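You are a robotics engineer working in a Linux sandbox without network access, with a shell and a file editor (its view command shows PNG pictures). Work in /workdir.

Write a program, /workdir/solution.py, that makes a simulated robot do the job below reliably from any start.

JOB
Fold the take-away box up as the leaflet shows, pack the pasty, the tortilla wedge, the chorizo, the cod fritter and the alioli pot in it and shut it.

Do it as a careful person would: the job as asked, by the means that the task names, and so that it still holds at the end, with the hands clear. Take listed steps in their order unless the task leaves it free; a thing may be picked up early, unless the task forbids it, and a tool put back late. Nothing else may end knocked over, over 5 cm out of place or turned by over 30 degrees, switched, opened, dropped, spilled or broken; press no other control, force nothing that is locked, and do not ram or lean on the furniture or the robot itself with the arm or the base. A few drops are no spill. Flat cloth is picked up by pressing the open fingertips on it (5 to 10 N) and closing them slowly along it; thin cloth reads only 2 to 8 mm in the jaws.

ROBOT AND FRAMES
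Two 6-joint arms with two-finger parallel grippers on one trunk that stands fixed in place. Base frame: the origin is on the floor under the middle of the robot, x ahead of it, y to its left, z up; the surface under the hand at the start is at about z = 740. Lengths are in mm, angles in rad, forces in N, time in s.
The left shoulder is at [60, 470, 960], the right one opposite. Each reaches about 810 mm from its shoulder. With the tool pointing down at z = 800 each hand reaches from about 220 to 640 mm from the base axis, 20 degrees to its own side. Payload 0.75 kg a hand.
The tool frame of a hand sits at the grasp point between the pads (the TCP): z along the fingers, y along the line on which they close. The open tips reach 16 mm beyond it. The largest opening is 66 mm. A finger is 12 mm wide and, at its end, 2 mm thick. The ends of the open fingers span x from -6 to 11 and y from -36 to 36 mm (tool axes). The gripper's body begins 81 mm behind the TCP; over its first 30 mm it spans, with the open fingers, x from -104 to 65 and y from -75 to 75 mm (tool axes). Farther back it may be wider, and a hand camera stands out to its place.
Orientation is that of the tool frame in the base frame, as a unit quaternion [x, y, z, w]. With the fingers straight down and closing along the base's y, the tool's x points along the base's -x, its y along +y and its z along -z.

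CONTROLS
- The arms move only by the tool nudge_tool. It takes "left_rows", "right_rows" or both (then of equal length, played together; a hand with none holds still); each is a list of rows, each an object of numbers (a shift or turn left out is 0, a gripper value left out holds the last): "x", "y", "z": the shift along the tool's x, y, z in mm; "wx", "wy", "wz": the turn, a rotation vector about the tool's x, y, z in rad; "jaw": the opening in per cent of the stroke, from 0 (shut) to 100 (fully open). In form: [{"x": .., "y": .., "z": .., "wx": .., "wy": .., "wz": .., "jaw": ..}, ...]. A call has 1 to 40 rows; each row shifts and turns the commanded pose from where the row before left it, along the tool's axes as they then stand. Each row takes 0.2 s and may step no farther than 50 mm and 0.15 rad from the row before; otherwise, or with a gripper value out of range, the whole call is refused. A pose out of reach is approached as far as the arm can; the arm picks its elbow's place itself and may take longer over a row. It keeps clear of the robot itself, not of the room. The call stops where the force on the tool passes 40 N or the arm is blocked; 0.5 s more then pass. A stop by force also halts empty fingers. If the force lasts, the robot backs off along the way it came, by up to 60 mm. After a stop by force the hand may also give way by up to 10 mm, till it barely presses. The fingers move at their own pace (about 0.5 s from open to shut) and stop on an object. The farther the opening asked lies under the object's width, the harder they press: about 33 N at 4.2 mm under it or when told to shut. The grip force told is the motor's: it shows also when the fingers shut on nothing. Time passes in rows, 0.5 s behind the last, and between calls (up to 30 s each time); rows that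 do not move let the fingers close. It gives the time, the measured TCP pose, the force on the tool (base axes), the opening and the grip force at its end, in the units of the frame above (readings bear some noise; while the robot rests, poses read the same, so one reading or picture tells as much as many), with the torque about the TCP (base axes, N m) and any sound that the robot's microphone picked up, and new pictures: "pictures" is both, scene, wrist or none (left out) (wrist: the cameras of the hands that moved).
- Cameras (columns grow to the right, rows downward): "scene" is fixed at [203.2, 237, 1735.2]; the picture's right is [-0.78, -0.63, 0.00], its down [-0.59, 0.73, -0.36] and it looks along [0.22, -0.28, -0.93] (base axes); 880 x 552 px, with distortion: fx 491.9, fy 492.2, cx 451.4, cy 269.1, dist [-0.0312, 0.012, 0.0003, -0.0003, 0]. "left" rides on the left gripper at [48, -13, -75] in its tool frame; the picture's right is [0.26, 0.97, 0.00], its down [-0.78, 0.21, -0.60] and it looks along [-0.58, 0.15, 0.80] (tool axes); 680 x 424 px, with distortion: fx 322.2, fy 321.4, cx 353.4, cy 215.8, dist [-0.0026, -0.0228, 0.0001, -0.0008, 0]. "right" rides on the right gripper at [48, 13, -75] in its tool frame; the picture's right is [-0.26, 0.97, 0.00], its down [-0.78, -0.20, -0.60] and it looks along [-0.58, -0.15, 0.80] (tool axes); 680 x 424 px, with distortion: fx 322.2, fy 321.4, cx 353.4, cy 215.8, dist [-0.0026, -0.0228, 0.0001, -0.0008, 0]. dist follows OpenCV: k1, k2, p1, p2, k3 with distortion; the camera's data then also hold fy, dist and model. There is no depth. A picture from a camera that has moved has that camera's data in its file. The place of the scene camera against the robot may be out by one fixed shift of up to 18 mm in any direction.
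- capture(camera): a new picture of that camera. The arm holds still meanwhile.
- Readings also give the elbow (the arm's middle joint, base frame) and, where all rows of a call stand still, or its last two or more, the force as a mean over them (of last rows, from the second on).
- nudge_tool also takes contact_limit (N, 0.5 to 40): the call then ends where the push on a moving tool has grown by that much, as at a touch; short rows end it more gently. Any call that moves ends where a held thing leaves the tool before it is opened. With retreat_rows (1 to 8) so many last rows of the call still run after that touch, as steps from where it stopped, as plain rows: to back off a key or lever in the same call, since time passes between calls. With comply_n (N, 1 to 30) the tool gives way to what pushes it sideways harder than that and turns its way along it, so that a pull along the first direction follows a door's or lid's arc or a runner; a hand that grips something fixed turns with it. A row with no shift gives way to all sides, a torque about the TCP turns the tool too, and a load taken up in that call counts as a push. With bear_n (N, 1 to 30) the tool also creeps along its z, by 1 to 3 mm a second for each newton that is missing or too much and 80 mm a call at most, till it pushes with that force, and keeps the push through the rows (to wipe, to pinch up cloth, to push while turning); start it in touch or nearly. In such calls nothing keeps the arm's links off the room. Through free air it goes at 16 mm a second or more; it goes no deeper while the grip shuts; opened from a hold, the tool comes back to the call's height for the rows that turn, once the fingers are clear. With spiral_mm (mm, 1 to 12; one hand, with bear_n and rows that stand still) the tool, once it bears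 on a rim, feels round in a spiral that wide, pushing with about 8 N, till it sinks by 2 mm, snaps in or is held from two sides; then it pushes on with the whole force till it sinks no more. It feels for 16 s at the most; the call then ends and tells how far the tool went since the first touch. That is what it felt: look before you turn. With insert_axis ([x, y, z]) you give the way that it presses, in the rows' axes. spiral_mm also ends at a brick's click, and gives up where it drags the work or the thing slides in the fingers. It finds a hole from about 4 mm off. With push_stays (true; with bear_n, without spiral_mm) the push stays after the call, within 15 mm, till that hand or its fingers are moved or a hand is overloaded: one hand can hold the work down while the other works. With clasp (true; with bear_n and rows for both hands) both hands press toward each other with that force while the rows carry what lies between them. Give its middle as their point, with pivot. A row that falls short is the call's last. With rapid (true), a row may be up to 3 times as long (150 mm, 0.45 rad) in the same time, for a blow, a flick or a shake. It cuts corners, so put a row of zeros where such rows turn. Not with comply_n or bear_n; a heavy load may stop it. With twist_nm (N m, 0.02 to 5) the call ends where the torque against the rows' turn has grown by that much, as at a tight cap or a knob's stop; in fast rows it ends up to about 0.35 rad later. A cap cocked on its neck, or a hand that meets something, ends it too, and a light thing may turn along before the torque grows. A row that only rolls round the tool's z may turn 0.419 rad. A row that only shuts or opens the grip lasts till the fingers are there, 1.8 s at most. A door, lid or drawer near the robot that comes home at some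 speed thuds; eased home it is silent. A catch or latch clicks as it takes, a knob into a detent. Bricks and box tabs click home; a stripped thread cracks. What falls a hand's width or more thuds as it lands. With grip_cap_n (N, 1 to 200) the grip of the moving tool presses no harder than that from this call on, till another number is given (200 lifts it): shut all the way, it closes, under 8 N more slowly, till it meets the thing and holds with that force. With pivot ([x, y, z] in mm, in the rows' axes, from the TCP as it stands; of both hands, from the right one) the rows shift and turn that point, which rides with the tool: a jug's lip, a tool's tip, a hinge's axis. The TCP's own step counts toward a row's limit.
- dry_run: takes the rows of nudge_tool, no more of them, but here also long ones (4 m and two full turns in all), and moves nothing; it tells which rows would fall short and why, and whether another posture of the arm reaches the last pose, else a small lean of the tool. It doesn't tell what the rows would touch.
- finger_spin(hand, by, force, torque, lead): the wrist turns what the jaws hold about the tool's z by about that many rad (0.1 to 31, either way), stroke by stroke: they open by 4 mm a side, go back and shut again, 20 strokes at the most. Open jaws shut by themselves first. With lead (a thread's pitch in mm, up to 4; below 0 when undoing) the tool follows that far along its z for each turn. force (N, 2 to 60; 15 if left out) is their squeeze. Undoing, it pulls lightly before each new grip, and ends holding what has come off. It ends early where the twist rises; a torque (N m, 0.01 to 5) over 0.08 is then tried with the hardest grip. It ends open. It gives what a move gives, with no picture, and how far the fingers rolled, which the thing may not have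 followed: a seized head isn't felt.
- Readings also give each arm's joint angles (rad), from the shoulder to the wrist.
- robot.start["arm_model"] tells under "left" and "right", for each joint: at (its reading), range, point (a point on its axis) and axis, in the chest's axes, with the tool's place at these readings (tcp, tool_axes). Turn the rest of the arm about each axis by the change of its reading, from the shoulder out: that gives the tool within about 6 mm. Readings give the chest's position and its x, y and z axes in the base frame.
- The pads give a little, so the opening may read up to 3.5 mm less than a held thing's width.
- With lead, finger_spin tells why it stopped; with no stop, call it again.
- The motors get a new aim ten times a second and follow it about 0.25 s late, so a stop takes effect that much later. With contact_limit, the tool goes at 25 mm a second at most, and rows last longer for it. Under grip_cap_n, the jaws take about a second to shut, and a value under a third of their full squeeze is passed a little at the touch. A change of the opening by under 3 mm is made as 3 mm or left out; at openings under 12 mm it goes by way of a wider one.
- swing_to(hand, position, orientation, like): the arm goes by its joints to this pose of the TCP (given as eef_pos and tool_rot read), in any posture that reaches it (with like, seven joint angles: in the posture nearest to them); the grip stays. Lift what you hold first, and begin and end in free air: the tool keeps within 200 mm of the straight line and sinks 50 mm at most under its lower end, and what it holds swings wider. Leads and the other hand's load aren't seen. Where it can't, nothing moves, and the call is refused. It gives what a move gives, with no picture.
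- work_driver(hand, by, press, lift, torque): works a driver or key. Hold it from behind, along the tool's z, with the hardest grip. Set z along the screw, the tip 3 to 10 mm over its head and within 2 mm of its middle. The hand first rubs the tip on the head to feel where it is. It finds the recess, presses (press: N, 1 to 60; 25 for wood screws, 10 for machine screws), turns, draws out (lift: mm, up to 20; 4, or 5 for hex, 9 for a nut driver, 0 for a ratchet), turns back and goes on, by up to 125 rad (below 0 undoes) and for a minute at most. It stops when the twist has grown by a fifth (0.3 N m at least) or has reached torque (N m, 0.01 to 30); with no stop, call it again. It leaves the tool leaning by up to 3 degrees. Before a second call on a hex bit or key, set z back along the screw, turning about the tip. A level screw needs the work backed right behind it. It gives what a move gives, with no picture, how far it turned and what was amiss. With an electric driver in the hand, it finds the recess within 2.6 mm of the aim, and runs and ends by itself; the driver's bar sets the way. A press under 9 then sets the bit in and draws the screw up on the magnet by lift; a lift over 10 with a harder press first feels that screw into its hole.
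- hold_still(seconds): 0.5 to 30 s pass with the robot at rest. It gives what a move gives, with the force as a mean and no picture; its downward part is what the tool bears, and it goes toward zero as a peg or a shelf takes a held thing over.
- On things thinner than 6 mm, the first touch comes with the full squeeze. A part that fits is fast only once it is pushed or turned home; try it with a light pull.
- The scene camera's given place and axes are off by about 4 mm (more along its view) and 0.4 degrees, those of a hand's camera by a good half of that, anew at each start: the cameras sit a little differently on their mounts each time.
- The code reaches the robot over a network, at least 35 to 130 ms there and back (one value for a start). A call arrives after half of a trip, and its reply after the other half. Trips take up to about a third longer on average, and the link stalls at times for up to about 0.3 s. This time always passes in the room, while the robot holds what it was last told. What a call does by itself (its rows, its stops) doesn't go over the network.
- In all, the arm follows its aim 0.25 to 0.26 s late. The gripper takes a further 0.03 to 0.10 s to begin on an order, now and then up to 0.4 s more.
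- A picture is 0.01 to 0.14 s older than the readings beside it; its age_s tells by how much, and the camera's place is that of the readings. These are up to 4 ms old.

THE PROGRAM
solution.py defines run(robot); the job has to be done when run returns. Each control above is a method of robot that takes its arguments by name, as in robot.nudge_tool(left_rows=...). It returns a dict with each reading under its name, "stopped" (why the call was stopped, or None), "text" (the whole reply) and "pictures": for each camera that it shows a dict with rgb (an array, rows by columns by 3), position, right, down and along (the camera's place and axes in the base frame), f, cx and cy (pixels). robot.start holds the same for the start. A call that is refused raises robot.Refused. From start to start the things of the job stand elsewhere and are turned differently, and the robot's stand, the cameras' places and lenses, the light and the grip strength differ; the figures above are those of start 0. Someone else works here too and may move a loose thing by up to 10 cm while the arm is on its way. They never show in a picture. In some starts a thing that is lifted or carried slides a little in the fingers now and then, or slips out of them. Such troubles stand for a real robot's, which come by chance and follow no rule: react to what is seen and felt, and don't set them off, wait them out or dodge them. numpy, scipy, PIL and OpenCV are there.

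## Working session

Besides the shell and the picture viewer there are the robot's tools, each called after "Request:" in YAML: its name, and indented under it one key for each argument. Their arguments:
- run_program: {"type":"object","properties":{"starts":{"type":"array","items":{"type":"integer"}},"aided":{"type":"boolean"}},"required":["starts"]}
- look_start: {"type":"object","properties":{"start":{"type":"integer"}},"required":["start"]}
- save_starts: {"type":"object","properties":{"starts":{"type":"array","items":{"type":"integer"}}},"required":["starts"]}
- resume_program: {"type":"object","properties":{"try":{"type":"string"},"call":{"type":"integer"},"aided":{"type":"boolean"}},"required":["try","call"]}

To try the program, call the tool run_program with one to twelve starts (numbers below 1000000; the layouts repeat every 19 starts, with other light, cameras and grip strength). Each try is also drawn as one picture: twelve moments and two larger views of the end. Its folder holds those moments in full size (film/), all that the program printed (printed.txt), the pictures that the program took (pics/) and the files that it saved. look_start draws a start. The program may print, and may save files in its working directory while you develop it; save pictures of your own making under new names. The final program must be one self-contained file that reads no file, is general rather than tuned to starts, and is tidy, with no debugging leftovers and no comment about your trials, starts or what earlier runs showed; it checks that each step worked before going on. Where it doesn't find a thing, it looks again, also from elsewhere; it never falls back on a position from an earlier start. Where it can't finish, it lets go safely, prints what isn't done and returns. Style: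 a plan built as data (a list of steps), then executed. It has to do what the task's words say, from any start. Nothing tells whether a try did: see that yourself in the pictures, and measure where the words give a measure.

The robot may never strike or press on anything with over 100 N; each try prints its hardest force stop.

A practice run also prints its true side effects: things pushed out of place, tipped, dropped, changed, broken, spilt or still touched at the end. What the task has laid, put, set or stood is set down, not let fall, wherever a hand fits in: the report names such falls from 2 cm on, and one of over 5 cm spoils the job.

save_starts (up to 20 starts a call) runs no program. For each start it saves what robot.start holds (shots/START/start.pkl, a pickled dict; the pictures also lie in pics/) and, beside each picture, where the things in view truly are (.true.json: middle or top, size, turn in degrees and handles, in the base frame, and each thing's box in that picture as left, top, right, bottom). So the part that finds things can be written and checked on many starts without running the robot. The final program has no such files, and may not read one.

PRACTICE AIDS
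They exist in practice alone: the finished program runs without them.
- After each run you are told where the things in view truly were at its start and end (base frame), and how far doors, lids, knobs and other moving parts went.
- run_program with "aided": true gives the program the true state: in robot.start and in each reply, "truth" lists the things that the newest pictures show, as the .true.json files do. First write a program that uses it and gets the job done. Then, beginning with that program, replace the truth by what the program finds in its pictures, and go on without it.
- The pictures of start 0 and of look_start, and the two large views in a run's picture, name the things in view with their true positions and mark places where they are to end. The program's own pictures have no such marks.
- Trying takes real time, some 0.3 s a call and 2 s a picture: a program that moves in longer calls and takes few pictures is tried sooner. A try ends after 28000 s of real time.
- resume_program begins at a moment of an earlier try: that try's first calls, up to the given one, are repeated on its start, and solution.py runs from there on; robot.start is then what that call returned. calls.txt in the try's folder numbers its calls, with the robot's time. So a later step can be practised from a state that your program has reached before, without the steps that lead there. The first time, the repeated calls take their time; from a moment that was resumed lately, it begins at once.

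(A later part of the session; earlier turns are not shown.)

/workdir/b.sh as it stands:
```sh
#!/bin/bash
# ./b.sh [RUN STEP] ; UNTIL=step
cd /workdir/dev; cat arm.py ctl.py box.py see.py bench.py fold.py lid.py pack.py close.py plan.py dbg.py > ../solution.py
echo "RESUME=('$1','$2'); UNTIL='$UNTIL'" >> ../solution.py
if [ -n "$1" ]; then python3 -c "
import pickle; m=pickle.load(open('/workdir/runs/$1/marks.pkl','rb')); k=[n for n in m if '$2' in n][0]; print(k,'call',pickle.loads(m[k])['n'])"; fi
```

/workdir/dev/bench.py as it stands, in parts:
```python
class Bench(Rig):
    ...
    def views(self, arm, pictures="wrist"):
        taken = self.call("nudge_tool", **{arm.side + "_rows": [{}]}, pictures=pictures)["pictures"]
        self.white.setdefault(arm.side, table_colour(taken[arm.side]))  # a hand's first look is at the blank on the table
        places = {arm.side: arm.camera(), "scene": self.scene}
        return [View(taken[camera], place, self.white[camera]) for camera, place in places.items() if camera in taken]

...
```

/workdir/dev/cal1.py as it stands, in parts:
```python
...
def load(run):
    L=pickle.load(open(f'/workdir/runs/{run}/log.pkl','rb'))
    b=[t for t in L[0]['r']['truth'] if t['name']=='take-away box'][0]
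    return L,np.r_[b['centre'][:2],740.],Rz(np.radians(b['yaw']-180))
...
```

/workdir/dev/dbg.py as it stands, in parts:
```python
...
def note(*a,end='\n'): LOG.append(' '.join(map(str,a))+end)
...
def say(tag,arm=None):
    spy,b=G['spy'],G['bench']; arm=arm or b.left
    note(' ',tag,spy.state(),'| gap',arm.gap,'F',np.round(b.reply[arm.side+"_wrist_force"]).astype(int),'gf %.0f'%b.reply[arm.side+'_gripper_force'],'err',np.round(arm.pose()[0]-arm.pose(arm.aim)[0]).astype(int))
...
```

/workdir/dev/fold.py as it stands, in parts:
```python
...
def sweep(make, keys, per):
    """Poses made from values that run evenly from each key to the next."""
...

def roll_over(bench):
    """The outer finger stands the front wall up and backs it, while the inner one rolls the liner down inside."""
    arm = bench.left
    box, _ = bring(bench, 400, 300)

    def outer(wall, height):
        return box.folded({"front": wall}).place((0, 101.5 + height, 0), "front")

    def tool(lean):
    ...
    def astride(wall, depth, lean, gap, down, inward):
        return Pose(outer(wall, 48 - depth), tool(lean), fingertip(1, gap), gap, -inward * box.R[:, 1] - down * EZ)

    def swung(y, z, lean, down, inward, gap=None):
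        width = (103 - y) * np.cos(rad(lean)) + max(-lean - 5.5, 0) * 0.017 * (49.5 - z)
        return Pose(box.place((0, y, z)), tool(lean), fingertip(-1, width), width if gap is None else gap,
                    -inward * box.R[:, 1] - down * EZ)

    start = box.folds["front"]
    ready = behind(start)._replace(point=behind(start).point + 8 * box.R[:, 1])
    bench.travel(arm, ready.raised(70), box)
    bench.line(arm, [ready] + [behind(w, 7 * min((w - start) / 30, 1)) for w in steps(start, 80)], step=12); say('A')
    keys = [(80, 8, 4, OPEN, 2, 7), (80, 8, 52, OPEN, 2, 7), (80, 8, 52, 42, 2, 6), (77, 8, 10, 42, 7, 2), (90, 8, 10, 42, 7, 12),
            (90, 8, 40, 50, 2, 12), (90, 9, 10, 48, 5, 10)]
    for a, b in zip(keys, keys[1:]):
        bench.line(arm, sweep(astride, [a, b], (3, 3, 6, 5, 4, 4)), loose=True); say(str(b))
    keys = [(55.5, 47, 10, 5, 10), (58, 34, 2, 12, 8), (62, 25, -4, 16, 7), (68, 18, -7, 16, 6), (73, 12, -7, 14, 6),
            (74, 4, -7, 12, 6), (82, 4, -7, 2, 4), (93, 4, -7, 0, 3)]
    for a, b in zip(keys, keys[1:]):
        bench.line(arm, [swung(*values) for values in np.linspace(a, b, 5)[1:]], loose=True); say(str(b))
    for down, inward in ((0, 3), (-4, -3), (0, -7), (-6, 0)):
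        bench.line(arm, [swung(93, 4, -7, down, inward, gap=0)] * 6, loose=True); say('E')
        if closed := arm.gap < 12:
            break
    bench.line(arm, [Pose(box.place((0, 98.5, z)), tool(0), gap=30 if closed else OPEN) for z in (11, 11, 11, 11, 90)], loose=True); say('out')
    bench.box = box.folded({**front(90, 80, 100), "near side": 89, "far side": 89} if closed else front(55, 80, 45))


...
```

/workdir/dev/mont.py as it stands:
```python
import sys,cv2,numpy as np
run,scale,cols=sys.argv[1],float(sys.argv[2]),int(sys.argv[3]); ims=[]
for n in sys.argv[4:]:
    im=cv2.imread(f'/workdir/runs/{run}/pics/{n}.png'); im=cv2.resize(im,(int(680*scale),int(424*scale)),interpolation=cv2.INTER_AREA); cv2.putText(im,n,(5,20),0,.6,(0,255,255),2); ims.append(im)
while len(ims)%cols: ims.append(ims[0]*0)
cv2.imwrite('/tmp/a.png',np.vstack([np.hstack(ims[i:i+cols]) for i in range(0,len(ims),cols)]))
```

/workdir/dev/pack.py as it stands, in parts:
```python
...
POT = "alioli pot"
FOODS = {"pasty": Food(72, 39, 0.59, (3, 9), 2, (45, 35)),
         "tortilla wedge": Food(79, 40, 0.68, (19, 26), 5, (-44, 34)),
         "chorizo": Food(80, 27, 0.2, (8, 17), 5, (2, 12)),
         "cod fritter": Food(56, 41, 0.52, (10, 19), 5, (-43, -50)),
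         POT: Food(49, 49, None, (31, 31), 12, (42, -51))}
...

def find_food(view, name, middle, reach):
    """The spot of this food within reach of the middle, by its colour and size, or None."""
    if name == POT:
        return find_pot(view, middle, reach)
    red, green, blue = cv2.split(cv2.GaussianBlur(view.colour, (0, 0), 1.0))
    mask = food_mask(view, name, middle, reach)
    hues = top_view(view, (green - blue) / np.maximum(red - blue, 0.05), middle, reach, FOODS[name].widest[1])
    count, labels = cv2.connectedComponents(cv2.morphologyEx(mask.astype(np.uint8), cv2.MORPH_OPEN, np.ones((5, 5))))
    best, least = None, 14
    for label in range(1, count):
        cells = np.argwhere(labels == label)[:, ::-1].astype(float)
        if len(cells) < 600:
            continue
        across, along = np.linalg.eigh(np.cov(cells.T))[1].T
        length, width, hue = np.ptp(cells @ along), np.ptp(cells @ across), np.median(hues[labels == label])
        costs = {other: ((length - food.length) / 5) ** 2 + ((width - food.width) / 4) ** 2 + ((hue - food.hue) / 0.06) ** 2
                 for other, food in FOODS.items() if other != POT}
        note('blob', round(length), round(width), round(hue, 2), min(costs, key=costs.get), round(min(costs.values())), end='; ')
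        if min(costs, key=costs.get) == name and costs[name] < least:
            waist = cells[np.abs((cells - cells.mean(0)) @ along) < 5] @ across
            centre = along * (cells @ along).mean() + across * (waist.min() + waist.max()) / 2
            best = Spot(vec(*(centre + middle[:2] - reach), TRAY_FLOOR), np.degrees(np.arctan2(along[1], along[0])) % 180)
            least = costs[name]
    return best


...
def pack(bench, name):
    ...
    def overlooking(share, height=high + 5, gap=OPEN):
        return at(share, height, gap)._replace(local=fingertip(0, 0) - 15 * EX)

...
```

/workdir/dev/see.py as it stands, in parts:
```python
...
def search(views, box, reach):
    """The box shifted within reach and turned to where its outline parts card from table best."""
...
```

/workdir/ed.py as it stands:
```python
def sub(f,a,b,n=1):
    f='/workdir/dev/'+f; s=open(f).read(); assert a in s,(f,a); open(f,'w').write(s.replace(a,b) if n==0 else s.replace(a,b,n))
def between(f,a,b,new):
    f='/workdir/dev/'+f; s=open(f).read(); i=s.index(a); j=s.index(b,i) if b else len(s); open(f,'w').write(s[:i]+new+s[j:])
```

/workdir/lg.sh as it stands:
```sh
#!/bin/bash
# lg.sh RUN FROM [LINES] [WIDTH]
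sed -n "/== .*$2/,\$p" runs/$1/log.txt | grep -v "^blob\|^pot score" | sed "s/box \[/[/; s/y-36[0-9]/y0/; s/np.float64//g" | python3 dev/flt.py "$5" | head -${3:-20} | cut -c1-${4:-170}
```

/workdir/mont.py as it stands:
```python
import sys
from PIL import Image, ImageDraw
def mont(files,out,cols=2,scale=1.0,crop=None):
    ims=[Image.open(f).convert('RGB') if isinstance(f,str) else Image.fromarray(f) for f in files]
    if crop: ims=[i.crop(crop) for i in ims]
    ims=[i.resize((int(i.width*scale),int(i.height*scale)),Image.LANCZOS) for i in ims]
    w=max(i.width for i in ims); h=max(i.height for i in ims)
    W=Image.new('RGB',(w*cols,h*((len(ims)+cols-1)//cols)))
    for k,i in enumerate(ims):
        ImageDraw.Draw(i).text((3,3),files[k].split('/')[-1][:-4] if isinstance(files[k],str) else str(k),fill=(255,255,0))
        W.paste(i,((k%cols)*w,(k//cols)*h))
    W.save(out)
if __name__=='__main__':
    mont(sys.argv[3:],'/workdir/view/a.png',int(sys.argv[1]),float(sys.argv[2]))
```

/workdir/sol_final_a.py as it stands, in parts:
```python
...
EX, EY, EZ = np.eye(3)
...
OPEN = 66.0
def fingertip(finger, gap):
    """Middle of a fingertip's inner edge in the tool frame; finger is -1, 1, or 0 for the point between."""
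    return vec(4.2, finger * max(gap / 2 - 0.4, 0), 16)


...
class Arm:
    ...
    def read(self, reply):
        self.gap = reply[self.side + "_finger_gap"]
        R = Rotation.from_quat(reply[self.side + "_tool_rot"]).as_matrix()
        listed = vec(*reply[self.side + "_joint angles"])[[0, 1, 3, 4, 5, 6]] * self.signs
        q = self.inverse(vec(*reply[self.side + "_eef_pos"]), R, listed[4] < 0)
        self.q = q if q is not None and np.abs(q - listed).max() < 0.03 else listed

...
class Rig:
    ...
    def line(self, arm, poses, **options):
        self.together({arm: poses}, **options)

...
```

```bash
cd /workdir; cat dev/flt.py; ./lg.sh 094_start107 "crease the front" 64 175 2>/dev/null | cut -c1-175
```

```text
import sys,re
keep=sys.argv[1].split(',') if len(sys.argv)>1 and sys.argv[1] else None
for l in sys.stdin:
    if keep: l=re.sub(r' (front|rim|liner|back|lid|flap|ns|fs|nfe|ffe|nbe|fbe|nw|fw)=[-0-9]+(\([-0-9]+\))?',lambda m:m[0] if m[1] in keep else '',l)
    try: sys.stdout.write(l)
    except BrokenPipeError: break
== crease the front wall #154 t=485 real=733
  look #157 356/1 [396.1 299.4] -0.1 d [5.1 3.4] 0.9 back=3(0) lid=23(26) flap=8(8) ns=78(78) fs=76 fbe=85(83) ffe=85 nfe=88 nbe=90(85)
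  rolled #158 [387, 294, 780] y-1 t24 flap=7 lid=27 fbe=83 fs=77 nbe=85 ffe=84 | gap 1.8 F [ 5  6 -5] gf 34 err [ 0  1 -1]
  around #160 [388, 293, 780] y-2 t24 flap=7 nfe=88 ffe=84 lid=27 | gap 65.9 F [ 5  3 -6] gf 0 err [ 0  0 -1]
  shut #161 [387, 293, 781] y-2 t23 flap=7 liner=12 rim=12 front=9 nfe=88 ffe=84 lid=26 | gap 1.9 F [ 5  2 -6] gf 33 err [ 0  0 -1]
  laid #163 [399, 288, 742] y0 t0 flap=8 liner=14 rim=34 front=20 nfe=88 ffe=84 lid=27 | gap 1.8 F [-7  4  5] gf 33 err [-2 -4 -2]
  (38, 74, 14, 12, 0) #165 [398, 285, 742] y0 t1 flap=6 liner=12 rim=88 front=24 nfe=88 ffe=84 lid=58 ns=78 fs=77 | gap 1.8 F [-5  6  2] gf 33 err [-3 -6 -5]
  (14, 118, 14, 8, 3) #166 [398, 287, 741] y0 t0 flap=6 liner=11 front=7 rim=127 nfe=88 ffe=86 lid=58 ns=78 fs=77 | gap 1.8 F [-5  4  6] gf 33 err [-2 -9 -4]
  (30, 108, 10, 13, 0) #168 [398, 287, 743] y-1 t1 flap=6 liner=6 front=18 rim=123 nfe=90 ffe=90 lid=58 ns=78 fs=77 | gap 1.8 F [-4  7 -4] gf 33 err [-2 -6 -4]
  (55, 92, 6, 15, 0) #169 [398, 286, 745] y0 t2 flap=6 liner=5 front=25 rim=121 nfe=96 ffe=96 lid=58 ns=78 fs=77 | gap 1.8 F [-6 13  5] gf 33 err [-3  4 -8]
  (82, 66, 5, 14, 0) #170 [398, 285, 741] y0 t0 flap=5 rim=99 front=54 nfe=96 ffe=97 lid=59 ns=77 fs=76 | gap 1.9 F [-6 11  6] gf 33 err [-3  9 -8]
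  (36, 70, 5, 0, 0) #172 [399, 294, 742] y-1 t0 flap=8 rim=80 front=30 nfe=88 ffe=84 lid=52 ns=77 | gap 1.8 F [ 7 -3 -4] gf 33 err [-1  0 -2]
  free #173 [399, 295, 742] y-1 t0 flap=8 rim=73 front=28 nfe=88 ffe=84 lid=52 | gap 29.8 F [ 0  0 -6] gf 0 err [ 0 -2 -1]
scan front 32 -25;scan rim 72 -78;  look #175 322/0 [404.2 298.5] -0.6 d [5.2 3.5] 0.4 back=4(4) lid=52(52) flap=7(8) ns=77(77) fs=76(76) fbe=86(83) ffe=84 nfe=87 nbe=90(85) f
== roll the front wall over the ears #175 t=533 real=843
  A #177 [399, 292, 741] y-1 t0 flap=7 rim=71 front=74 ffe=89 nfe=88 lid=57 fs=76 ns=77 | gap 66.0 F [ 0  6 -3] gf 1 err [ 1  1 -1]
  (80, 8, 52, 66.0, 2, 7) #178 [399, 292, 742] y-1 t0 flap=7 rim=68 front=75 ffe=89 nfe=88 lid=57 fs=76 ns=77 | gap 66.0 F [-5  1  4] gf 1 err [ 0 -1 -3]
  (80, 8, 52, 42, 2, 6) #179 [399, 291, 741] y-1 t0 flap=7 rim=67 front=77 ffe=90 nfe=89 lid=57 fs=76 ns=77 | gap 42.6 F [-5  1  6] gf 1 err [ 0 -2 -3]
  (77, 8, 10, 42, 7, 2) #180 [399, 291, 741] y-1 t0 flap=7 rim=95 liner=5 front=86 ffe=111 nfe=111 lid=57 fs=92 ns=92 | gap 42.7 F [-6  0  6] gf 1 err [ 0 -5  2]
  (90, 8, 10, 42, 7, 12) #181 [399, 292, 742] y-1 t0 flap=7 rim=88 liner=4 front=91 ffe=108 nfe=112 lid=57 fs=90 ns=90 | gap 43.1 F [-4  6  0] gf 2 err [ 1 -5  2]
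  (90, 8, 40, 50, 2, 12) #182 [399, 291, 742] y-1 t0 flap=7 rim=72 front=91 ffe=96 nfe=103 lid=57 fs=87 ns=84 | gap 50.6 F [-6  3  3] gf 2 err [ 0 -5 -2]
  (90, 9, 10, 48, 5, 10) #183 [399, 291, 741] y-1 t0 flap=7 liner=10 rim=87 front=91 ffe=96 nfe=104 lid=57 fs=89 ns=90 | gap 47.6 F [-1  5  0] gf 0 err [-1 -5 -1]
  (58, 34, 2, 12, 8) #184 [399, 291, 741] y-1 t0 flap=7 liner=36 rim=81 front=91 ffe=97 nfe=101 fs=90 lid=57 ns=92 | gap 44.7 F [-5  5 16] gf 0 err [ 0 -4  0]
  (62, 25, -4, 16, 7) #185 [398, 291, 741] y-1 t0 liner=39 flap=7 front=91 rim=98 ffe=92 nfe=93 fs=90 lid=57 ns=90 | gap 39.9 F [-4  5  7] gf 2 err [-3 -2 -7]
   STOP #186 stopped in row 4 (left hand): the held thing left the tool; the commanded pose is now the measured one
  (68, 18, -7, 16, 6) #190 [396, 293, 742] y-1 t0 flap=8 liner=44 front=87 rim=81 ffe=89 nfe=89 lid=52 fs=88 ns=88 | gap 43.8 F [ 7 -1 -6] gf 28 err [-6 -3 -7]
  (73, 12, -7, 14, 6) #191 [396, 293, 742] y-1 t0 flap=8 liner=51 front=87 rim=80 ffe=89 nfe=89 lid=52 fs=88 ns=88 | gap 41.4 F [-3  1  6] gf 28 err [-7 -4 -5]
  (74, 4, -7, 12, 6) #192 [396, 293, 741] y-1 t0 flap=8 liner=67 front=89 rim=66 ffe=91 nfe=91 lid=51 fs=87 ns=87 | gap 39.0 F [-9  2 26] gf 27 err [-7 -5  1]
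  (82, 4, -7, 2, 4) #193 [400, 293, 742] y-2 t0 flap=8 front=89 liner=104 rim=34 ffe=90 nfe=90 lid=50 fs=85 ns=85 | gap 33.8 F [ 2 -2  0] gf 28 err [-1 -6  2]
  (93, 4, -7, 0, 3) #194 [400, 297, 742] y-2 t0 flap=9 front=89 liner=112 rim=27 ffe=90 nfe=90 lid=46 fs=85 ns=85 | gap 32.5 F [ 6 -5 -2] gf 29 err [-1 -7  2]
  E #195 [400, 298, 742] y-2 t0 flap=9 front=89 liner=113 rim=26 ffe=90 nfe=90 lid=46 fs=85 ns=85 | gap 32.3 F [ 5 -5 -1] gf 28 err [-1 -7  3]
  E #196 [401, 301, 743] y-2 t0 flap=10 front=89 liner=114 rim=24 ffe=90 nfe=90 lid=42 fs=85 ns=85 | gap 32.1 F [ 3 -5  1] gf 28 err [ 0 -4  3]
  E #197 [400, 303, 742] y-2 t0 flap=10 front=90 liner=116 rim=23 ffe=90 nfe=90 lid=39 fs=85 ns=85 | gap 32.0 F [-1 -5  7] gf 27 err [ 0 -2  2]
  E #198 [402, 301, 744] y-2 t0 flap=10 front=89 liner=117 rim=22 ffe=90 nfe=90 lid=44 fs=85 ns=85 | gap 31.8 F [-3  0 -6] gf 27 err [ 1 -4  5]
  out #199 [402, 294, 742] y-2 t0 flap=8 liner=67 rim=43 front=52 nfe=86 ffe=84 lid=49 ns=79 fs=80 | gap 65.7 F [ 0  0 -6] gf 0 err [-1  1  0]
scan front 48 -1;scan ns 80 0;scan fs 80 0;  look #201 344/0 [406.4 296.5] -2.0 d [5.4 2.5] 0.0 back=8(6) lid=48(49) flap=6(8) ns=79(79) fs=80(80) fbe=88(83) ffe=84 nfe=87 nbe
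TROUBLE the front stands at 44 degrees
scan front 40 0;scan ns 80 1;scan fs 80 0;  look #208 343/0 [406.3 296.6] -1.9 d [4.3 2.6] 0.1 back=10(6) lid=46(49) flap=7(8) ns=79(79) fs=79(80) fbe=90(83) ffe=83 nfe=86 nbe
  A #210 [401, 286, 742] y-2 t0 liner=58 flap=5 front=74 ffe=93 nfe=100 lid=54 fs=80 ns=79 | gap 66.0 F [ 0  3 -6] gf 1 err [ 0 -3  1]
  (80, 8, 52, 66.0, 2, 7) #211 [399, 284, 742] y-2 t0 flap=5 liner=57 front=72 ffe=87 nfe=92 lid=56 fs=80 ns=79 | gap 65.9 F [-6  0  3] gf 0 err [-2 -4  0]
  (80, 8, 52, 42, 2, 6) #212 [399, 281, 743] y-2 t1 flap=4 liner=57 front=68 ffe=84 nfe=88 lid=58 fs=80 ns=79 | gap 42.2 F [-6 -1  3] gf 0 err [-2 -5 -2]
  (77, 8, 10, 42, 7, 2) #213 [400, 281, 741] y-2 t0 flap=4 liner=67 front=74 ffe=97 nfe=100 lid=57 fs=87 ns=88 | gap 42.5 F [-2 -1  5] gf 1 err [ 0 -6  3]
  (90, 8, 10, 42, 7, 12) #214 [400, 281, 741] y-2 t0 flap=4 liner=62 front=83 ffe=91 nfe=98 lid=57 fs=84 ns=86 | gap 42.5 F [0 4 1] gf 2 err [-1 -7  3]
  (90, 8, 40, 50, 2, 12) #215 [400, 281, 742] y-2 t0 flap=4 liner=62 front=86 ffe=89 nfe=89 lid=57 fs=83 ns=83 | gap 49.0 F [-7  0  2] gf 0 err [-3 -9 -1]
  (90, 9, 10, 48, 5, 10) #216 [400, 281, 742] y-2 t0 flap=4 liner=62 front=86 ffe=89 nfe=89 lid=57 fs=83 ns=83 | gap 48.8 F [-1  2 -5] gf 0 err [ -3 -10  -1]
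  (58, 34, 2, 12, 8) #217 [400, 281, 741] y-2 t0 liner=82 flap=4 front=87 ffe=89 nfe=89 lid=57 fs=84 ns=84 | gap 45.8 F [-5  1  6] gf 0 err [-3 -7 -4]
   STOP #218 stopped in row 4 (left hand): the held thing left the tool; the commanded pose is now the measured one
  (62, 25, -4, 16, 7) #222 [399, 287, 741] y-1 t0 liner=85 flap=5 front=87 ffe=89 nfe=89 lid=58 fs=85 ns=85 | gap 40.8 F [6 0 2] gf 2 err [-6 -4 -7]
   STOP #223 stopped in row 4 (left hand): the held thing left the tool; the commanded pose is now the measured one
  (68, 18, -7, 16, 6) #227 [399, 290, 742] y-1 t0 liner=91 flap=7 front=88 nfe=89 ffe=89 lid=57 ns=85 fs=85 | gap 36.9 F [ 4  1 -1] gf 9 err [-7 -1 -8]
  (73, 12, -7, 14, 6) #228 [400, 290, 741] y-1 t0 flap=7 liner=105 front=89 nfe=90 ffe=90 lid=56 ns=86 fs=86 | gap 31.6 F [0 1 5] gf 7 err [-6 -1 -6]
  (74, 4, -7, 12, 6) #229 [400, 290, 741] y-2 t0 flap=8 liner=101 front=89 nfe=90 ffe=90 lid=56 ns=86 fs=86 | gap 30.8 F [-10   4  24] gf 4 err [-6 -2  1]
  (82, 4, -7, 2, 4) #230 [403, 290, 742] y-2 t0 flap=8 front=90 liner=118 nfe=90 ffe=90 lid=56 ns=86 fs=86 | gap 27.2 F [ 3 -2 -1] gf 32 err [-2 -5  1]
  (93, 4, -7, 0, 3) #231 [405, 295, 742] y-2 t0 flap=9 front=90 liner=122 nfe=90 ffe=90 lid=52 ns=86 fs=86 | gap 26.4 F [ 6 -4  0] gf 30 err [ 0 -6  2]
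  E #232 [405, 295, 742] y-2 t0 flap=9 front=90 liner=122 nfe=90 ffe=90 lid=52 ns=86 fs=86 | gap 26.4 F [ 6 -2  0] gf 29 err [ 0 -6  2]
  E #233 [406, 298, 742] y-2 t0 flap=10 front=90 liner=123 nfe=90 ffe=90 lid=48 ns=86 fs=86 | gap 26.3 F [ 3 -4 -1] gf 28 err [ 0 -2  3]
  E #234 [406, 300, 742] y-2 t0 flap=11 front=90 liner=124 nfe=90 ffe=90 lid=47 ns=86 fs=86 | gap 26.2 F [-1 -3  8] gf 28 err [0 0 2]
  E #235 [408, 299, 743] y-3 t0 flap=11 front=90 liner=124 nfe=90 ffe=90 lid=49 ns=87 fs=87 | gap 25.9 F [ 1  0 -5] gf 27 err [ 3 -1  3]
  out #236 [404, 298, 742] y-2 t0 flap=10 liner=69 front=52 ffe=83 nfe=84 lid=51 fs=81 ns=81 | gap 65.8 F [ 0  0 -6] gf 0 err [ 1  0 -1]
scan front 40 -5;scan ns 80 -1;scan fs 80 -1;  look #238 349/0 [408.6 301.8] -2.0 d [4.6 2.8] 0.0 back=2(2) lid=51(51) flap=9(10) ns=81(81) fs=81(81) fbe=89(82) ffe=84 nfe=85 
TROUBLE the front stands at 45 degrees
scan front 48 0;scan ns 80 -3;scan fs 80 0;  look #245 343/0 [408.3 302.4] -1.9 d [4.3 2.4] 0.1 back=2(2) lid=51(51) flap=9(11) ns=81(81) fs=81(81) fbe=89(82) ffe=84 nfe=85 nb
  A #247 [403, 298, 742] y-2 t0 liner=60 flap=10 front=82 ffe=98 nfe=105 lid=53 fs=81 ns=81 | gap 66.0 F [-1  4 -6] gf 1 err [ 0 -3  0]
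  (80, 8, 52, 66.0, 2, 7) #248 [403, 298, 742] y-2 t0 flap=10 liner=60 front=82 ffe=90 nfe=102 lid=53 fs=81 ns=81 | gap 66.0 F [-6  0  3] gf 1 err [-1 -3 -2]
```

```bash
cd /workdir; cat > dev/ro.py <<'EOF'
import sys,re
for run in sys.argv[1:]:
    t=open(f'/workdir/runs/{run}/log.txt').read()
    if '== roll the front' not in t: continue
    t=t.split('== roll the front')[1].split('\n==')[0].split('TROUBLE')[0]; s=run[1:3]+'_'+run[9:]
    for l in t.split('\n'):
        if 'STOP' in l: s+=' STOP'+re.search(r'row (\d+)',l)[1]
        m=re.match(r'  (\((90, 9|58|62|68|73|74|82|93)|E )',l)
        if m:
            g=lambda k:(re.search(r' '+k+r'=(-?\d+)',l) or [0,'?'])[1]
            s+=f" {g('rim')}/{g('liner')}g{float(re.search(r'gap ([0-9.]+)',l)[1]):.0f}f{re.search(r'gf (\d+)',l)[1]}"
    print(s[:175])
EOF
python3 dev/ro.py $(ls runs | grep '^08[56]_\|^094')
```

```text
85_10 87/8g47f0 83/33g45f1 98/37g39f4 98/48g36f2 STOP4 98/56g30f3 98/56g30f2 86/75g24f16 70/111g10f23 71/109g9f33
85_13 88/6g47f1 84/30g47f0 98/36g41f1 STOP4 98/48g35f3 98/55g32f4 97/58g30f4 85/77g24f10 69/107g13f10 71/110g9f33
85_20 85/7g48f1 97/17g45f0 99/30g42f2 STOP4 97/50g35f5 STOP4 98/57g30f4 98/57g30f4 84/80g23f8 STOP4 83/97g12f2 83/98g9f33
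85_21 89/6g47f2 99/18g44f2 99/35g40f4 99/48g34f3 STOP4 98/56g31f4 98/56g30f2 84/78g24f11 STOP4 71/109g9f28 71/109g9f28
85_22 89/8g48f1 99/19g46f1 98/38g40f5 STOP4 99/50g34f3 STOP4 98/54g31f3 STOP4 97/58g30f2 86/76g24f14 STOP4 82/98g11f2 82/98g9f33
85_24 85/8g49f0 90/24g46f0 99/32g41f2 STOP4 98/47g35f3 STOP4 98/56g31f4 98/56g30f3 86/75g24f14 STOP4 71/109g9f29 71/109g9f28
85_31 85/10g48f0 99/18g45f0 99/34g41f1 99/47g36f2 99/54g31f3 98/54g31f6 95/63g27f20 87/74g24f18 78/88g21f19 72/109g9f21Traceback (most recent call last):
  File "/workdir/dev/ro.py", line 7, in <module>
    if 'STOP' in l: s+=' STOP'+re.search(r'row (\d+)',l)[1]
                               ~~~~~~~~~~~~~~~~~~~~~~~~~^^^
TypeError: 'NoneType' object is not subscriptable
```

```bash
cd /workdir; sed -i "s/re.search(r'row (\\\\d+)',l)\[1\]/(re.search(r'row (\\\\d+)',l) or '??')[1]/" dev/ro.py; python3 dev/ro.py $(ls runs | grep '^08[56]_\|^094') | tail -n +7 | sed 's/ STOP4/ S/g' | cut -c1-130;  ./lg.sh 094_start106 "roll the front" 19 175 2>/dev/null | sed 's/flap=[0-9]* //; s/lid=[0-9]* //' | tail -n +5 | cut -c1-160
```

```text
85_31 85/10g48f0 99/18g45f0 99/34g41f1 99/47g36f2 99/54g31f3 98/54g31f6 95/63g27f20 87/74g24f18 78/88g21f19 72/109g9f21
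85_35 88/7g50f1 98/19g44f1 99/35g40f2 S 98/50g34f3 S 98/56g31f4 S 96/60g29f4 S STOP? 79/87g21f8 S 81/100g9f26 81/100g9f26
85_38 87/8g48f1 86/30g45f0 98/36g41f3 S 98/50g35f3 S 98/57g30f4 98/57g30f3 86/76g24f14 S STOP? 84/96g12f2 84/96g9f33
85_9 85/8g47f1 84/30g44f2 98/35g40f3 S 98/49g35f3 S 98/55g31f3 98/55g31f7 85/78g24f10 70/107g12f9 71/109g9f33
86_15 84/7g50f0 85/24g45f0 98/34g41f1 S 98/47g36f3 S 98/56g30f4 96/54g32f12 93/66g26f19 75/94g18f17 71/109g9f21
86_42 84/10g48f1 99/17g46f1 99/31g42f2 99/45g36f3 S STOP? 98/55g31f4 98/55g31f3 95/63g27f15 73/98g17f22 71/109g9f25
86_44 83/11g48f2 88/25g44f0 98/34g41f2 S 98/49g34f2 S 98/56g31f4 98/56g31f3 90/70g26f19 69/106g14f15 71/109g9f23
86_45 86/9g50f2 99/18g44f1 98/35g41f2 S 98/48g35f3 STOP2 STOP3 98/56g30f4 98/56g30f3 83/80g23f8 69/108g12f10 71/109g9f33
86_46 82/10g48f0 90/23g45f0 98/35g39f4 S 98/48g35f3 S 98/56g31f3 98/56g30f3 85/79g23f7 S 72/108g9f29 72/108g9f29
86_49 86/7g49f0 91/24g46f0 99/34g41f2 99/47g35f2 S 98/56g30f4 S 98/56g30f2 85/77g24f12 S 82/99g9f26 82/99g9f26
86_52 88/7g48f1 82/36g45f0 98/38g40f3 STOP3 STOP2 98/48g35f3 98/54g32f4 STOP3 STOP? 97/56g31f3 90/69g26f16 69/106g13f13 71/109g9f2
86_55 88/7g49f1 98/20g47f1 99/35g40f4 S 99/48g35f2 S 98/56g30f4 98/56g30f3 84/79g24f8 S STOP? 71/109g9f28 72/108g9f28
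86_56 82/11g50f1 98/17g45f1 99/30g42f2 99/47g34f3 S 98/56g31f4 98/56g30f3 84/80g23f7 S 71/109g9f28 72/109g9f28
86_58 87/8g48f0 82/38g44f1 98/38g40f2 S 98/49g35f2 98/56g31f4 98/55g30f6 87/75g24f12 S 82/98g11f2 82/98g9f33
94_104 85/9g48f3 98/16g45f2 99/34g41f3 S 98/48g35f3 S 98/57g30f3 98/56g30f3 86/75g24f14 S 71/109g9f25 71/109g9f25
94_106 85/10g48f1 88/28g46f1 98/37g42f2 98/47g36f2 S 98/57g30f3 97/59g28f17 96/62g27f13 77/90g20f19 72/108g9f22
94_107 87/10g48f0 81/36g45f0 98/39g40f2 S 81/44g44f28 80/51g41f28 66/67g39f27 34/104g34f28 27/112g32f29 26/113g32f28 24/114g32f28 
94_108 81/9g50f1 91/23g44f1 98/41g33f7 99/46g36f3 S 98/55g31f3 STOP3 98/57g30f2 84/79g24f13 69/107g13f9 71/109g9f33
94_203 86/9g48f1 90/25g45f0 99/36g40f3 S 98/50g34f2 S 98/55g31f4 98/55g30f4 83/80g23f9 S 81/98g11f2 83/98g9f30
94_215 84/9g48f1 89/24g45f0 98/35g41f2 S 98/48g36f2 98/55g31f3 98/54g31f2 94/64g27f18 86/76g24f20 72/109g9f21
94_224 86/8g48f2 99/17g46f1 99/33g41f3 99/45g36f3 98/54g32f3 STOP3 98/58g29f4 89/72g25f15 S 70/108g12f3 71/109g9f28
94_235 86/6g47f1 88/26g44f1 98/35g41f1 S 98/48g35f2 98/55g32f3 98/55g30f3 88/74g24f14 71/109g9f29 71/109g9f32
  (77, 8, 10, 42, 7, 2) #183 [399, 298, 741] y0 t0 rim=92 liner=8 front=84 ffe=109 nfe=109 fs=91 ns=91 | gap 42.5 F [-2  0  3] gf 1 err [ 0 -4  1]
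  (90, 8, 10, 42, 7, 12) #184 [399, 298, 742] y0 t0 rim=85 liner=7 front=91 ffe=106 nfe=109 fs=89 ns=89 | gap 43.1 F [-5  6  0] gf 2 err [ 0 -5  1]
  (90, 8, 40, 50, 2, 12) #185 [399, 298, 742] y0 t0 rim=68 liner=5 front=90 ffe=93 nfe=100 fs=87 ns=84 | gap 51.5 F [-7  3  4] gf 1 err [-1 -5 -2]
  (90, 9, 10, 48, 5, 10) #186 [399, 298, 741] y0 t0 liner=10 rim=85 front=91 ffe=95 nfe=102 fs=89 ns=90 | gap 48.4 F [-2  4  0] gf 1 err [-1 -5 -2]
  (58, 34, 2, 12, 8) #187 [399, 298, 741] y0 t0 liner=28 rim=88 front=91 ffe=94 nfe=99 fs=90 ns=92 | gap 45.6 F [-4  3 13] gf 1 err [ 0 -4 -1]
  (62, 25, -4, 16, 7) #188 [399, 299, 741] y0 t0 liner=37 rim=98 front=91 nfe=92 ffe=92 ns=90 fs=90 | gap 41.5 F [-1  3  6] gf 2 err [-3 -2 -6]
  (68, 18, -7, 16, 6) #189 [399, 299, 741] y0 t0 liner=47 front=91 rim=98 nfe=92 ffe=92 ns=90 fs=90 | gap 36.3 F [-4  4  6] gf 2 err [-4 -1 -6]
   STOP #190 stopped in row 4 (left hand): the held thing left the tool; the commanded pose is now the measured one
  (73, 12, -7, 14, 6) #194 [397, 299, 741] y0 t0 liner=57 front=90 rim=98 nfe=90 ffe=90 ns=90 fs=90 | gap 29.8 F [ 8  1 -6] gf 3 err [-5 -1 -6]
  (74, 4, -7, 12, 6) #195 [397, 298, 741] y0 t0 liner=59 front=90 rim=97 nfe=90 ffe=90 ns=90 fs=90 | gap 27.9 F [-5  4 18] gf 17 err [-5 -2 -1]
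  (82, 4, -7, 2, 4) #196 [399, 299, 742] y0 t0 liner=62 front=90 rim=96 nfe=90 ffe=90 ns=90 fs=90 | gap 27.3 F [ 6 -2 -3] gf 13 err [-2 -4  0]
  (93, 4, -7, 0, 3) #197 [400, 300, 742] y-1 t0 liner=90 front=90 rim=77 nfe=90 ffe=90 ns=89 fs=89 | gap 19.8 F [ 2 -1 -4] gf 19 err [ 0 -6  2]
  E #198 [400, 299, 742] y-1 t0 front=90 liner=108 rim=72 nfe=90 ffe=90 ns=88 fs=88 | gap 9.0 F [ 6 -1 -3] gf 22 err [ 0 -2  2]
   HEARD click, click
  out #199 [400, 300, 741] y-1 t0 rim=81 liner=98 front=90 ffe=90 nfe=90 fs=89 ns=89 | gap 30.1 F [ 1  1 -6] gf 0 err [0 1 0]
```

```bash
cd /workdir; cat > dev/raw.py <<'EOF'
import pickle,sys,numpy as np
run,a,b=sys.argv[1],int(sys.argv[2]),int(sys.argv[3]); L=pickle.load(open(f'/workdir/runs/{run}/log.pkl','rb'))
for i in range(a,b+1):
    n,k,r=L[i-1]; T={t['name'][14:]:t for t in r.get('truth',[])}; rows=k.get('left_rows')
    print(i,n[:5],'t %.1f'%r['t'],r['left_eef_pos'],'gap',r['left_finger_gap'],'gf',r['left_gripper_force'],'F',np.round(r['left_wrist_force']).astype(int),[T[x]['now'] for x in('front wall','wall top','inner wall') if x in T],'jaw',rows and [round(x.get('jaw',-1)*.66) for x in rows],'STOP' if r.get('stopped') else '')
EOF
python3 dev/raw.py 094_start107 183 192; echo; python3 dev/raw.py 094_start235 $(grep -A8 "(90, 9, 10" runs/094_start235/log.txt | head -1 | grep -o '#[0-9]*' | tr -d '#' | awk '{print $1,$1+9}')
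```

```text
183 nudge t 554.4 [405.8, 372.9, 799.3] gap 47.6 gf 0.5 F [-1  5  0] [90.7, 86.7, 9.6] jaw [50, 49, 49, 49, 48, 48] 
184 nudge t 555.8 [405.2, 373.3, 787.8] gap 44.7 gf 0.3 F [-5  5 16] [90.8, 81.4, 36.4] jaw [46, 46, 46, 45] 
185 nudge t 557.1 [401.2, 376.1, 774.2] gap 39.9 gf 1.9 F [-4  5  7] [90.6, 98.5, 38.8] jaw [44, 43, 42, 41] 
186 nudge t 559.3 [399.2, 379.3, 766.5] gap 43.8 gf 28.3 F [2 0 0] [86.8, 81.8, 43.7] jaw [39, 38, 37, 36] STOP
187 swing t 560.1 [399.3, 379.2, 766.5] gap 43.8 gf 28.3 F [ 0  1 -3] [86.8, 81.7, 43.7] jaw None 
188 swing t 560.9 [399.4, 379.4, 766.4] gap 43.8 gf 28.1 F [ 5 -2 -3] [86.8, 81.6, 43.9] jaw None 
189 nudge t 561.9 [399.5, 379.6, 766.4] gap 43.8 gf 28.3 F [ 5 -2 -1] [86.8, 81.6, 44.1] jaw None 
190 nudge t 562.6 [397.3, 378.3, 766.9] gap 43.8 gf 28.3 F [ 7 -1 -6] [86.7, 81.3, 44.1] jaw [36] 
191 nudge t 564.5 [397.0, 379.7, 762.8] gap 41.4 gf 28.2 F [-3  1  6] [86.9, 80.3, 50.6] jaw [34, 33, 32, 31] 
192 nudge t 565.9 [397.0, 379.4, 761.2] gap 39.0 gf 27.1 F [-9  2 26] [89.0, 65.9, 67.1] jaw [31, 30, 30, 30] 

179 nudge t 546.3 [397.8, 378.7, 801.2] gap 47.2 gf 0.6 F [-5  4  1] [90.7, 86.4, 6.2] jaw [50, 49, 49, 49, 48, 48] 
180 nudge t 547.7 [397.7, 378.6, 789.8] gap 44.1 gf 1.4 F [-7  5 17] [90.7, 87.6, 26.5] jaw [46, 46, 46, 45] 
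181 nudge t 549.1 [394.4, 379.9, 777.2] gap 41.3 gf 1.1 F [-4  4  7] [90.6, 98.5, 34.6] jaw [44, 43, 42, 41] 
182 nudge t 550.9 [393.2, 383.7, 770.2] gap 34.6 gf 2.0 F [2 0 1] [90.6, 98.5, 48.0] jaw [39, 38, 37, 36] STOP
183 swing t 551.7 [393.2, 383.7, 770.3] gap 34.6 gf 2.0 F [ 0  1 -1] [90.5, 98.5, 48.0] jaw None 
184 swing t 552.4 [393.2, 383.7, 770.3] gap 34.6 gf 2.4 F [-1  0 -2] [90.5, 98.5, 48.0] jaw None 
185 nudge t 553.4 [393.3, 383.9, 770.4] gap 34.6 gf 2.1 F [-1  0 -1] [90.5, 98.4, 48.0] jaw None 
186 nudge t 554.3 [393.2, 384.1, 770.3] gap 34.6 gf 2.3 F [2 2 7] [90.5, 98.4, 48.0] jaw [36] 
187 nudge t 555.7 [393.3, 386.0, 765.7] gap 31.5 gf 2.7 F [1 1 9] [90.5, 98.5, 54.9] jaw [34, 33, 32, 31] 
188 nudge t 557.0 [393.8, 386.5, 761.2] gap 30.4 gf 2.8 F [-2  2 18] [90.5, 98.1, 55.4] jaw [31, 30, 30, 30] 
```

```bash
cd /workdir; sed -n '/^def find_food/,/^def seek/p' dev/pack.py | sed -n 1,26p | grep -n "note\|costs"; python3 - <<'EOF'
exec(open('ed.py').read())
between('fold.py','''    keys = [(80, 8, 4, OPEN, 2, 7),''','''    for down, inward in ((0, 3),''','''    follow(astride, [(80, 8, 4, OPEN, 2, 7), (80, 8, 52, OPEN, 2, 7), (80, 8, 52, 42, 2, 6), (77, 8, 10, 42, 7, 2),
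                     (90, 8, 10, 42, 7, 12), (90, 8, 40, 50, 2, 12)])
    for up in (0, 3, 5):
        follow(astride, [(90, 8, 40, 50, 2, 12), (90, 9, 10, 48, 5, 10)])
        follow(swung, [(55.5, 47, 10, 5, 10), (58, 34 + up, 2, 12, 8), (62, 25 + up, -4, PUSH[0], 7), (68, 18 + up, -7, PUSH[1], 6)])
        if arm.gap < 40:  # else the fingertip has slipped off the liner too soon, and that is wedged in the jaws
            break
        follow(astride, [(90, 30, 0, 50, 0, 8), (90, 25, 0, OPEN, 0, 10), (90, 8, 10, OPEN, 2, 12), (90, 8, 40, OPEN, 2, 12)])
    follow(swung, [(68, 18 + up, -7, PUSH[1], 6), (73, 12, -7, PUSH[2], 6), (74, 4, -7, 12, 6), (82, 4, -7, 2, 4), (93, 4, -7, 0, 3)])
''')
sub('fold.py','''    start = box.folds["front"]
''','''    def follow(make, keys):
        for a, b in zip(keys, keys[1:]):
            poses = sweep(make, [a, b], (3, 3, 6, 5, 4, 4)) if make is astride else [make(*v) for v in np.linspace(a, b, 5)[1:]]
            bench.line(arm, poses, loose=True); say(str(b))

    start = box.folds["front"]
''')
sub('fold.py','def roll_over(bench):','PUSH = 16, 16, 14\n\n\ndef roll_over(bench):')
sub('pack.py','''def find_food(view, name, middle, reach):
    """The spot of this food within reach of the middle, by its colour and size, or None."""''','''def find_food(view, name, middle, reach, rivals=tuple(FOODS)):
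    """The spot of this food within reach of the middle, told from its rivals by colour and size, or None."""''')
sub('pack.py','for other, food in FOODS.items() if other != POT}','for other, food in FOODS.items() if other in (name, *rivals) and other != POT}')
sub('pack.py','''    seen = find_food(bench.views(arm)[0], name, spots[0].point, 90); note('  close\'''','''    seen = find_food(bench.views(arm)[0], name, spots[0].point, 50, rivals=()); note('  close\'''')
sub('pack.py','fingertip(0, 0) - 15 * EX','fingertip(0, 0) - 20 * EX')
EOF
UNTIL=click ./b.sh 094_start107 "roll the front"; python3 dev/mont.py 094_start104 0.8 2 351_right 353_right
```

```text
16:        costs = {other: ((length - food.length) / 5) ** 2 + ((width - food.width) / 4) ** 2 + ((hue - food.hue) / 0.06) ** 2
18:        note('blob', round(length), round(width), round(hue, 2), min(costs, key=costs.get), round(min(costs.values())), end='; ')
19:        if min(costs, key=costs.get) == name and costs[name] < least:
23:            least = costs[name]
roll the front wall over the ears call 175
```

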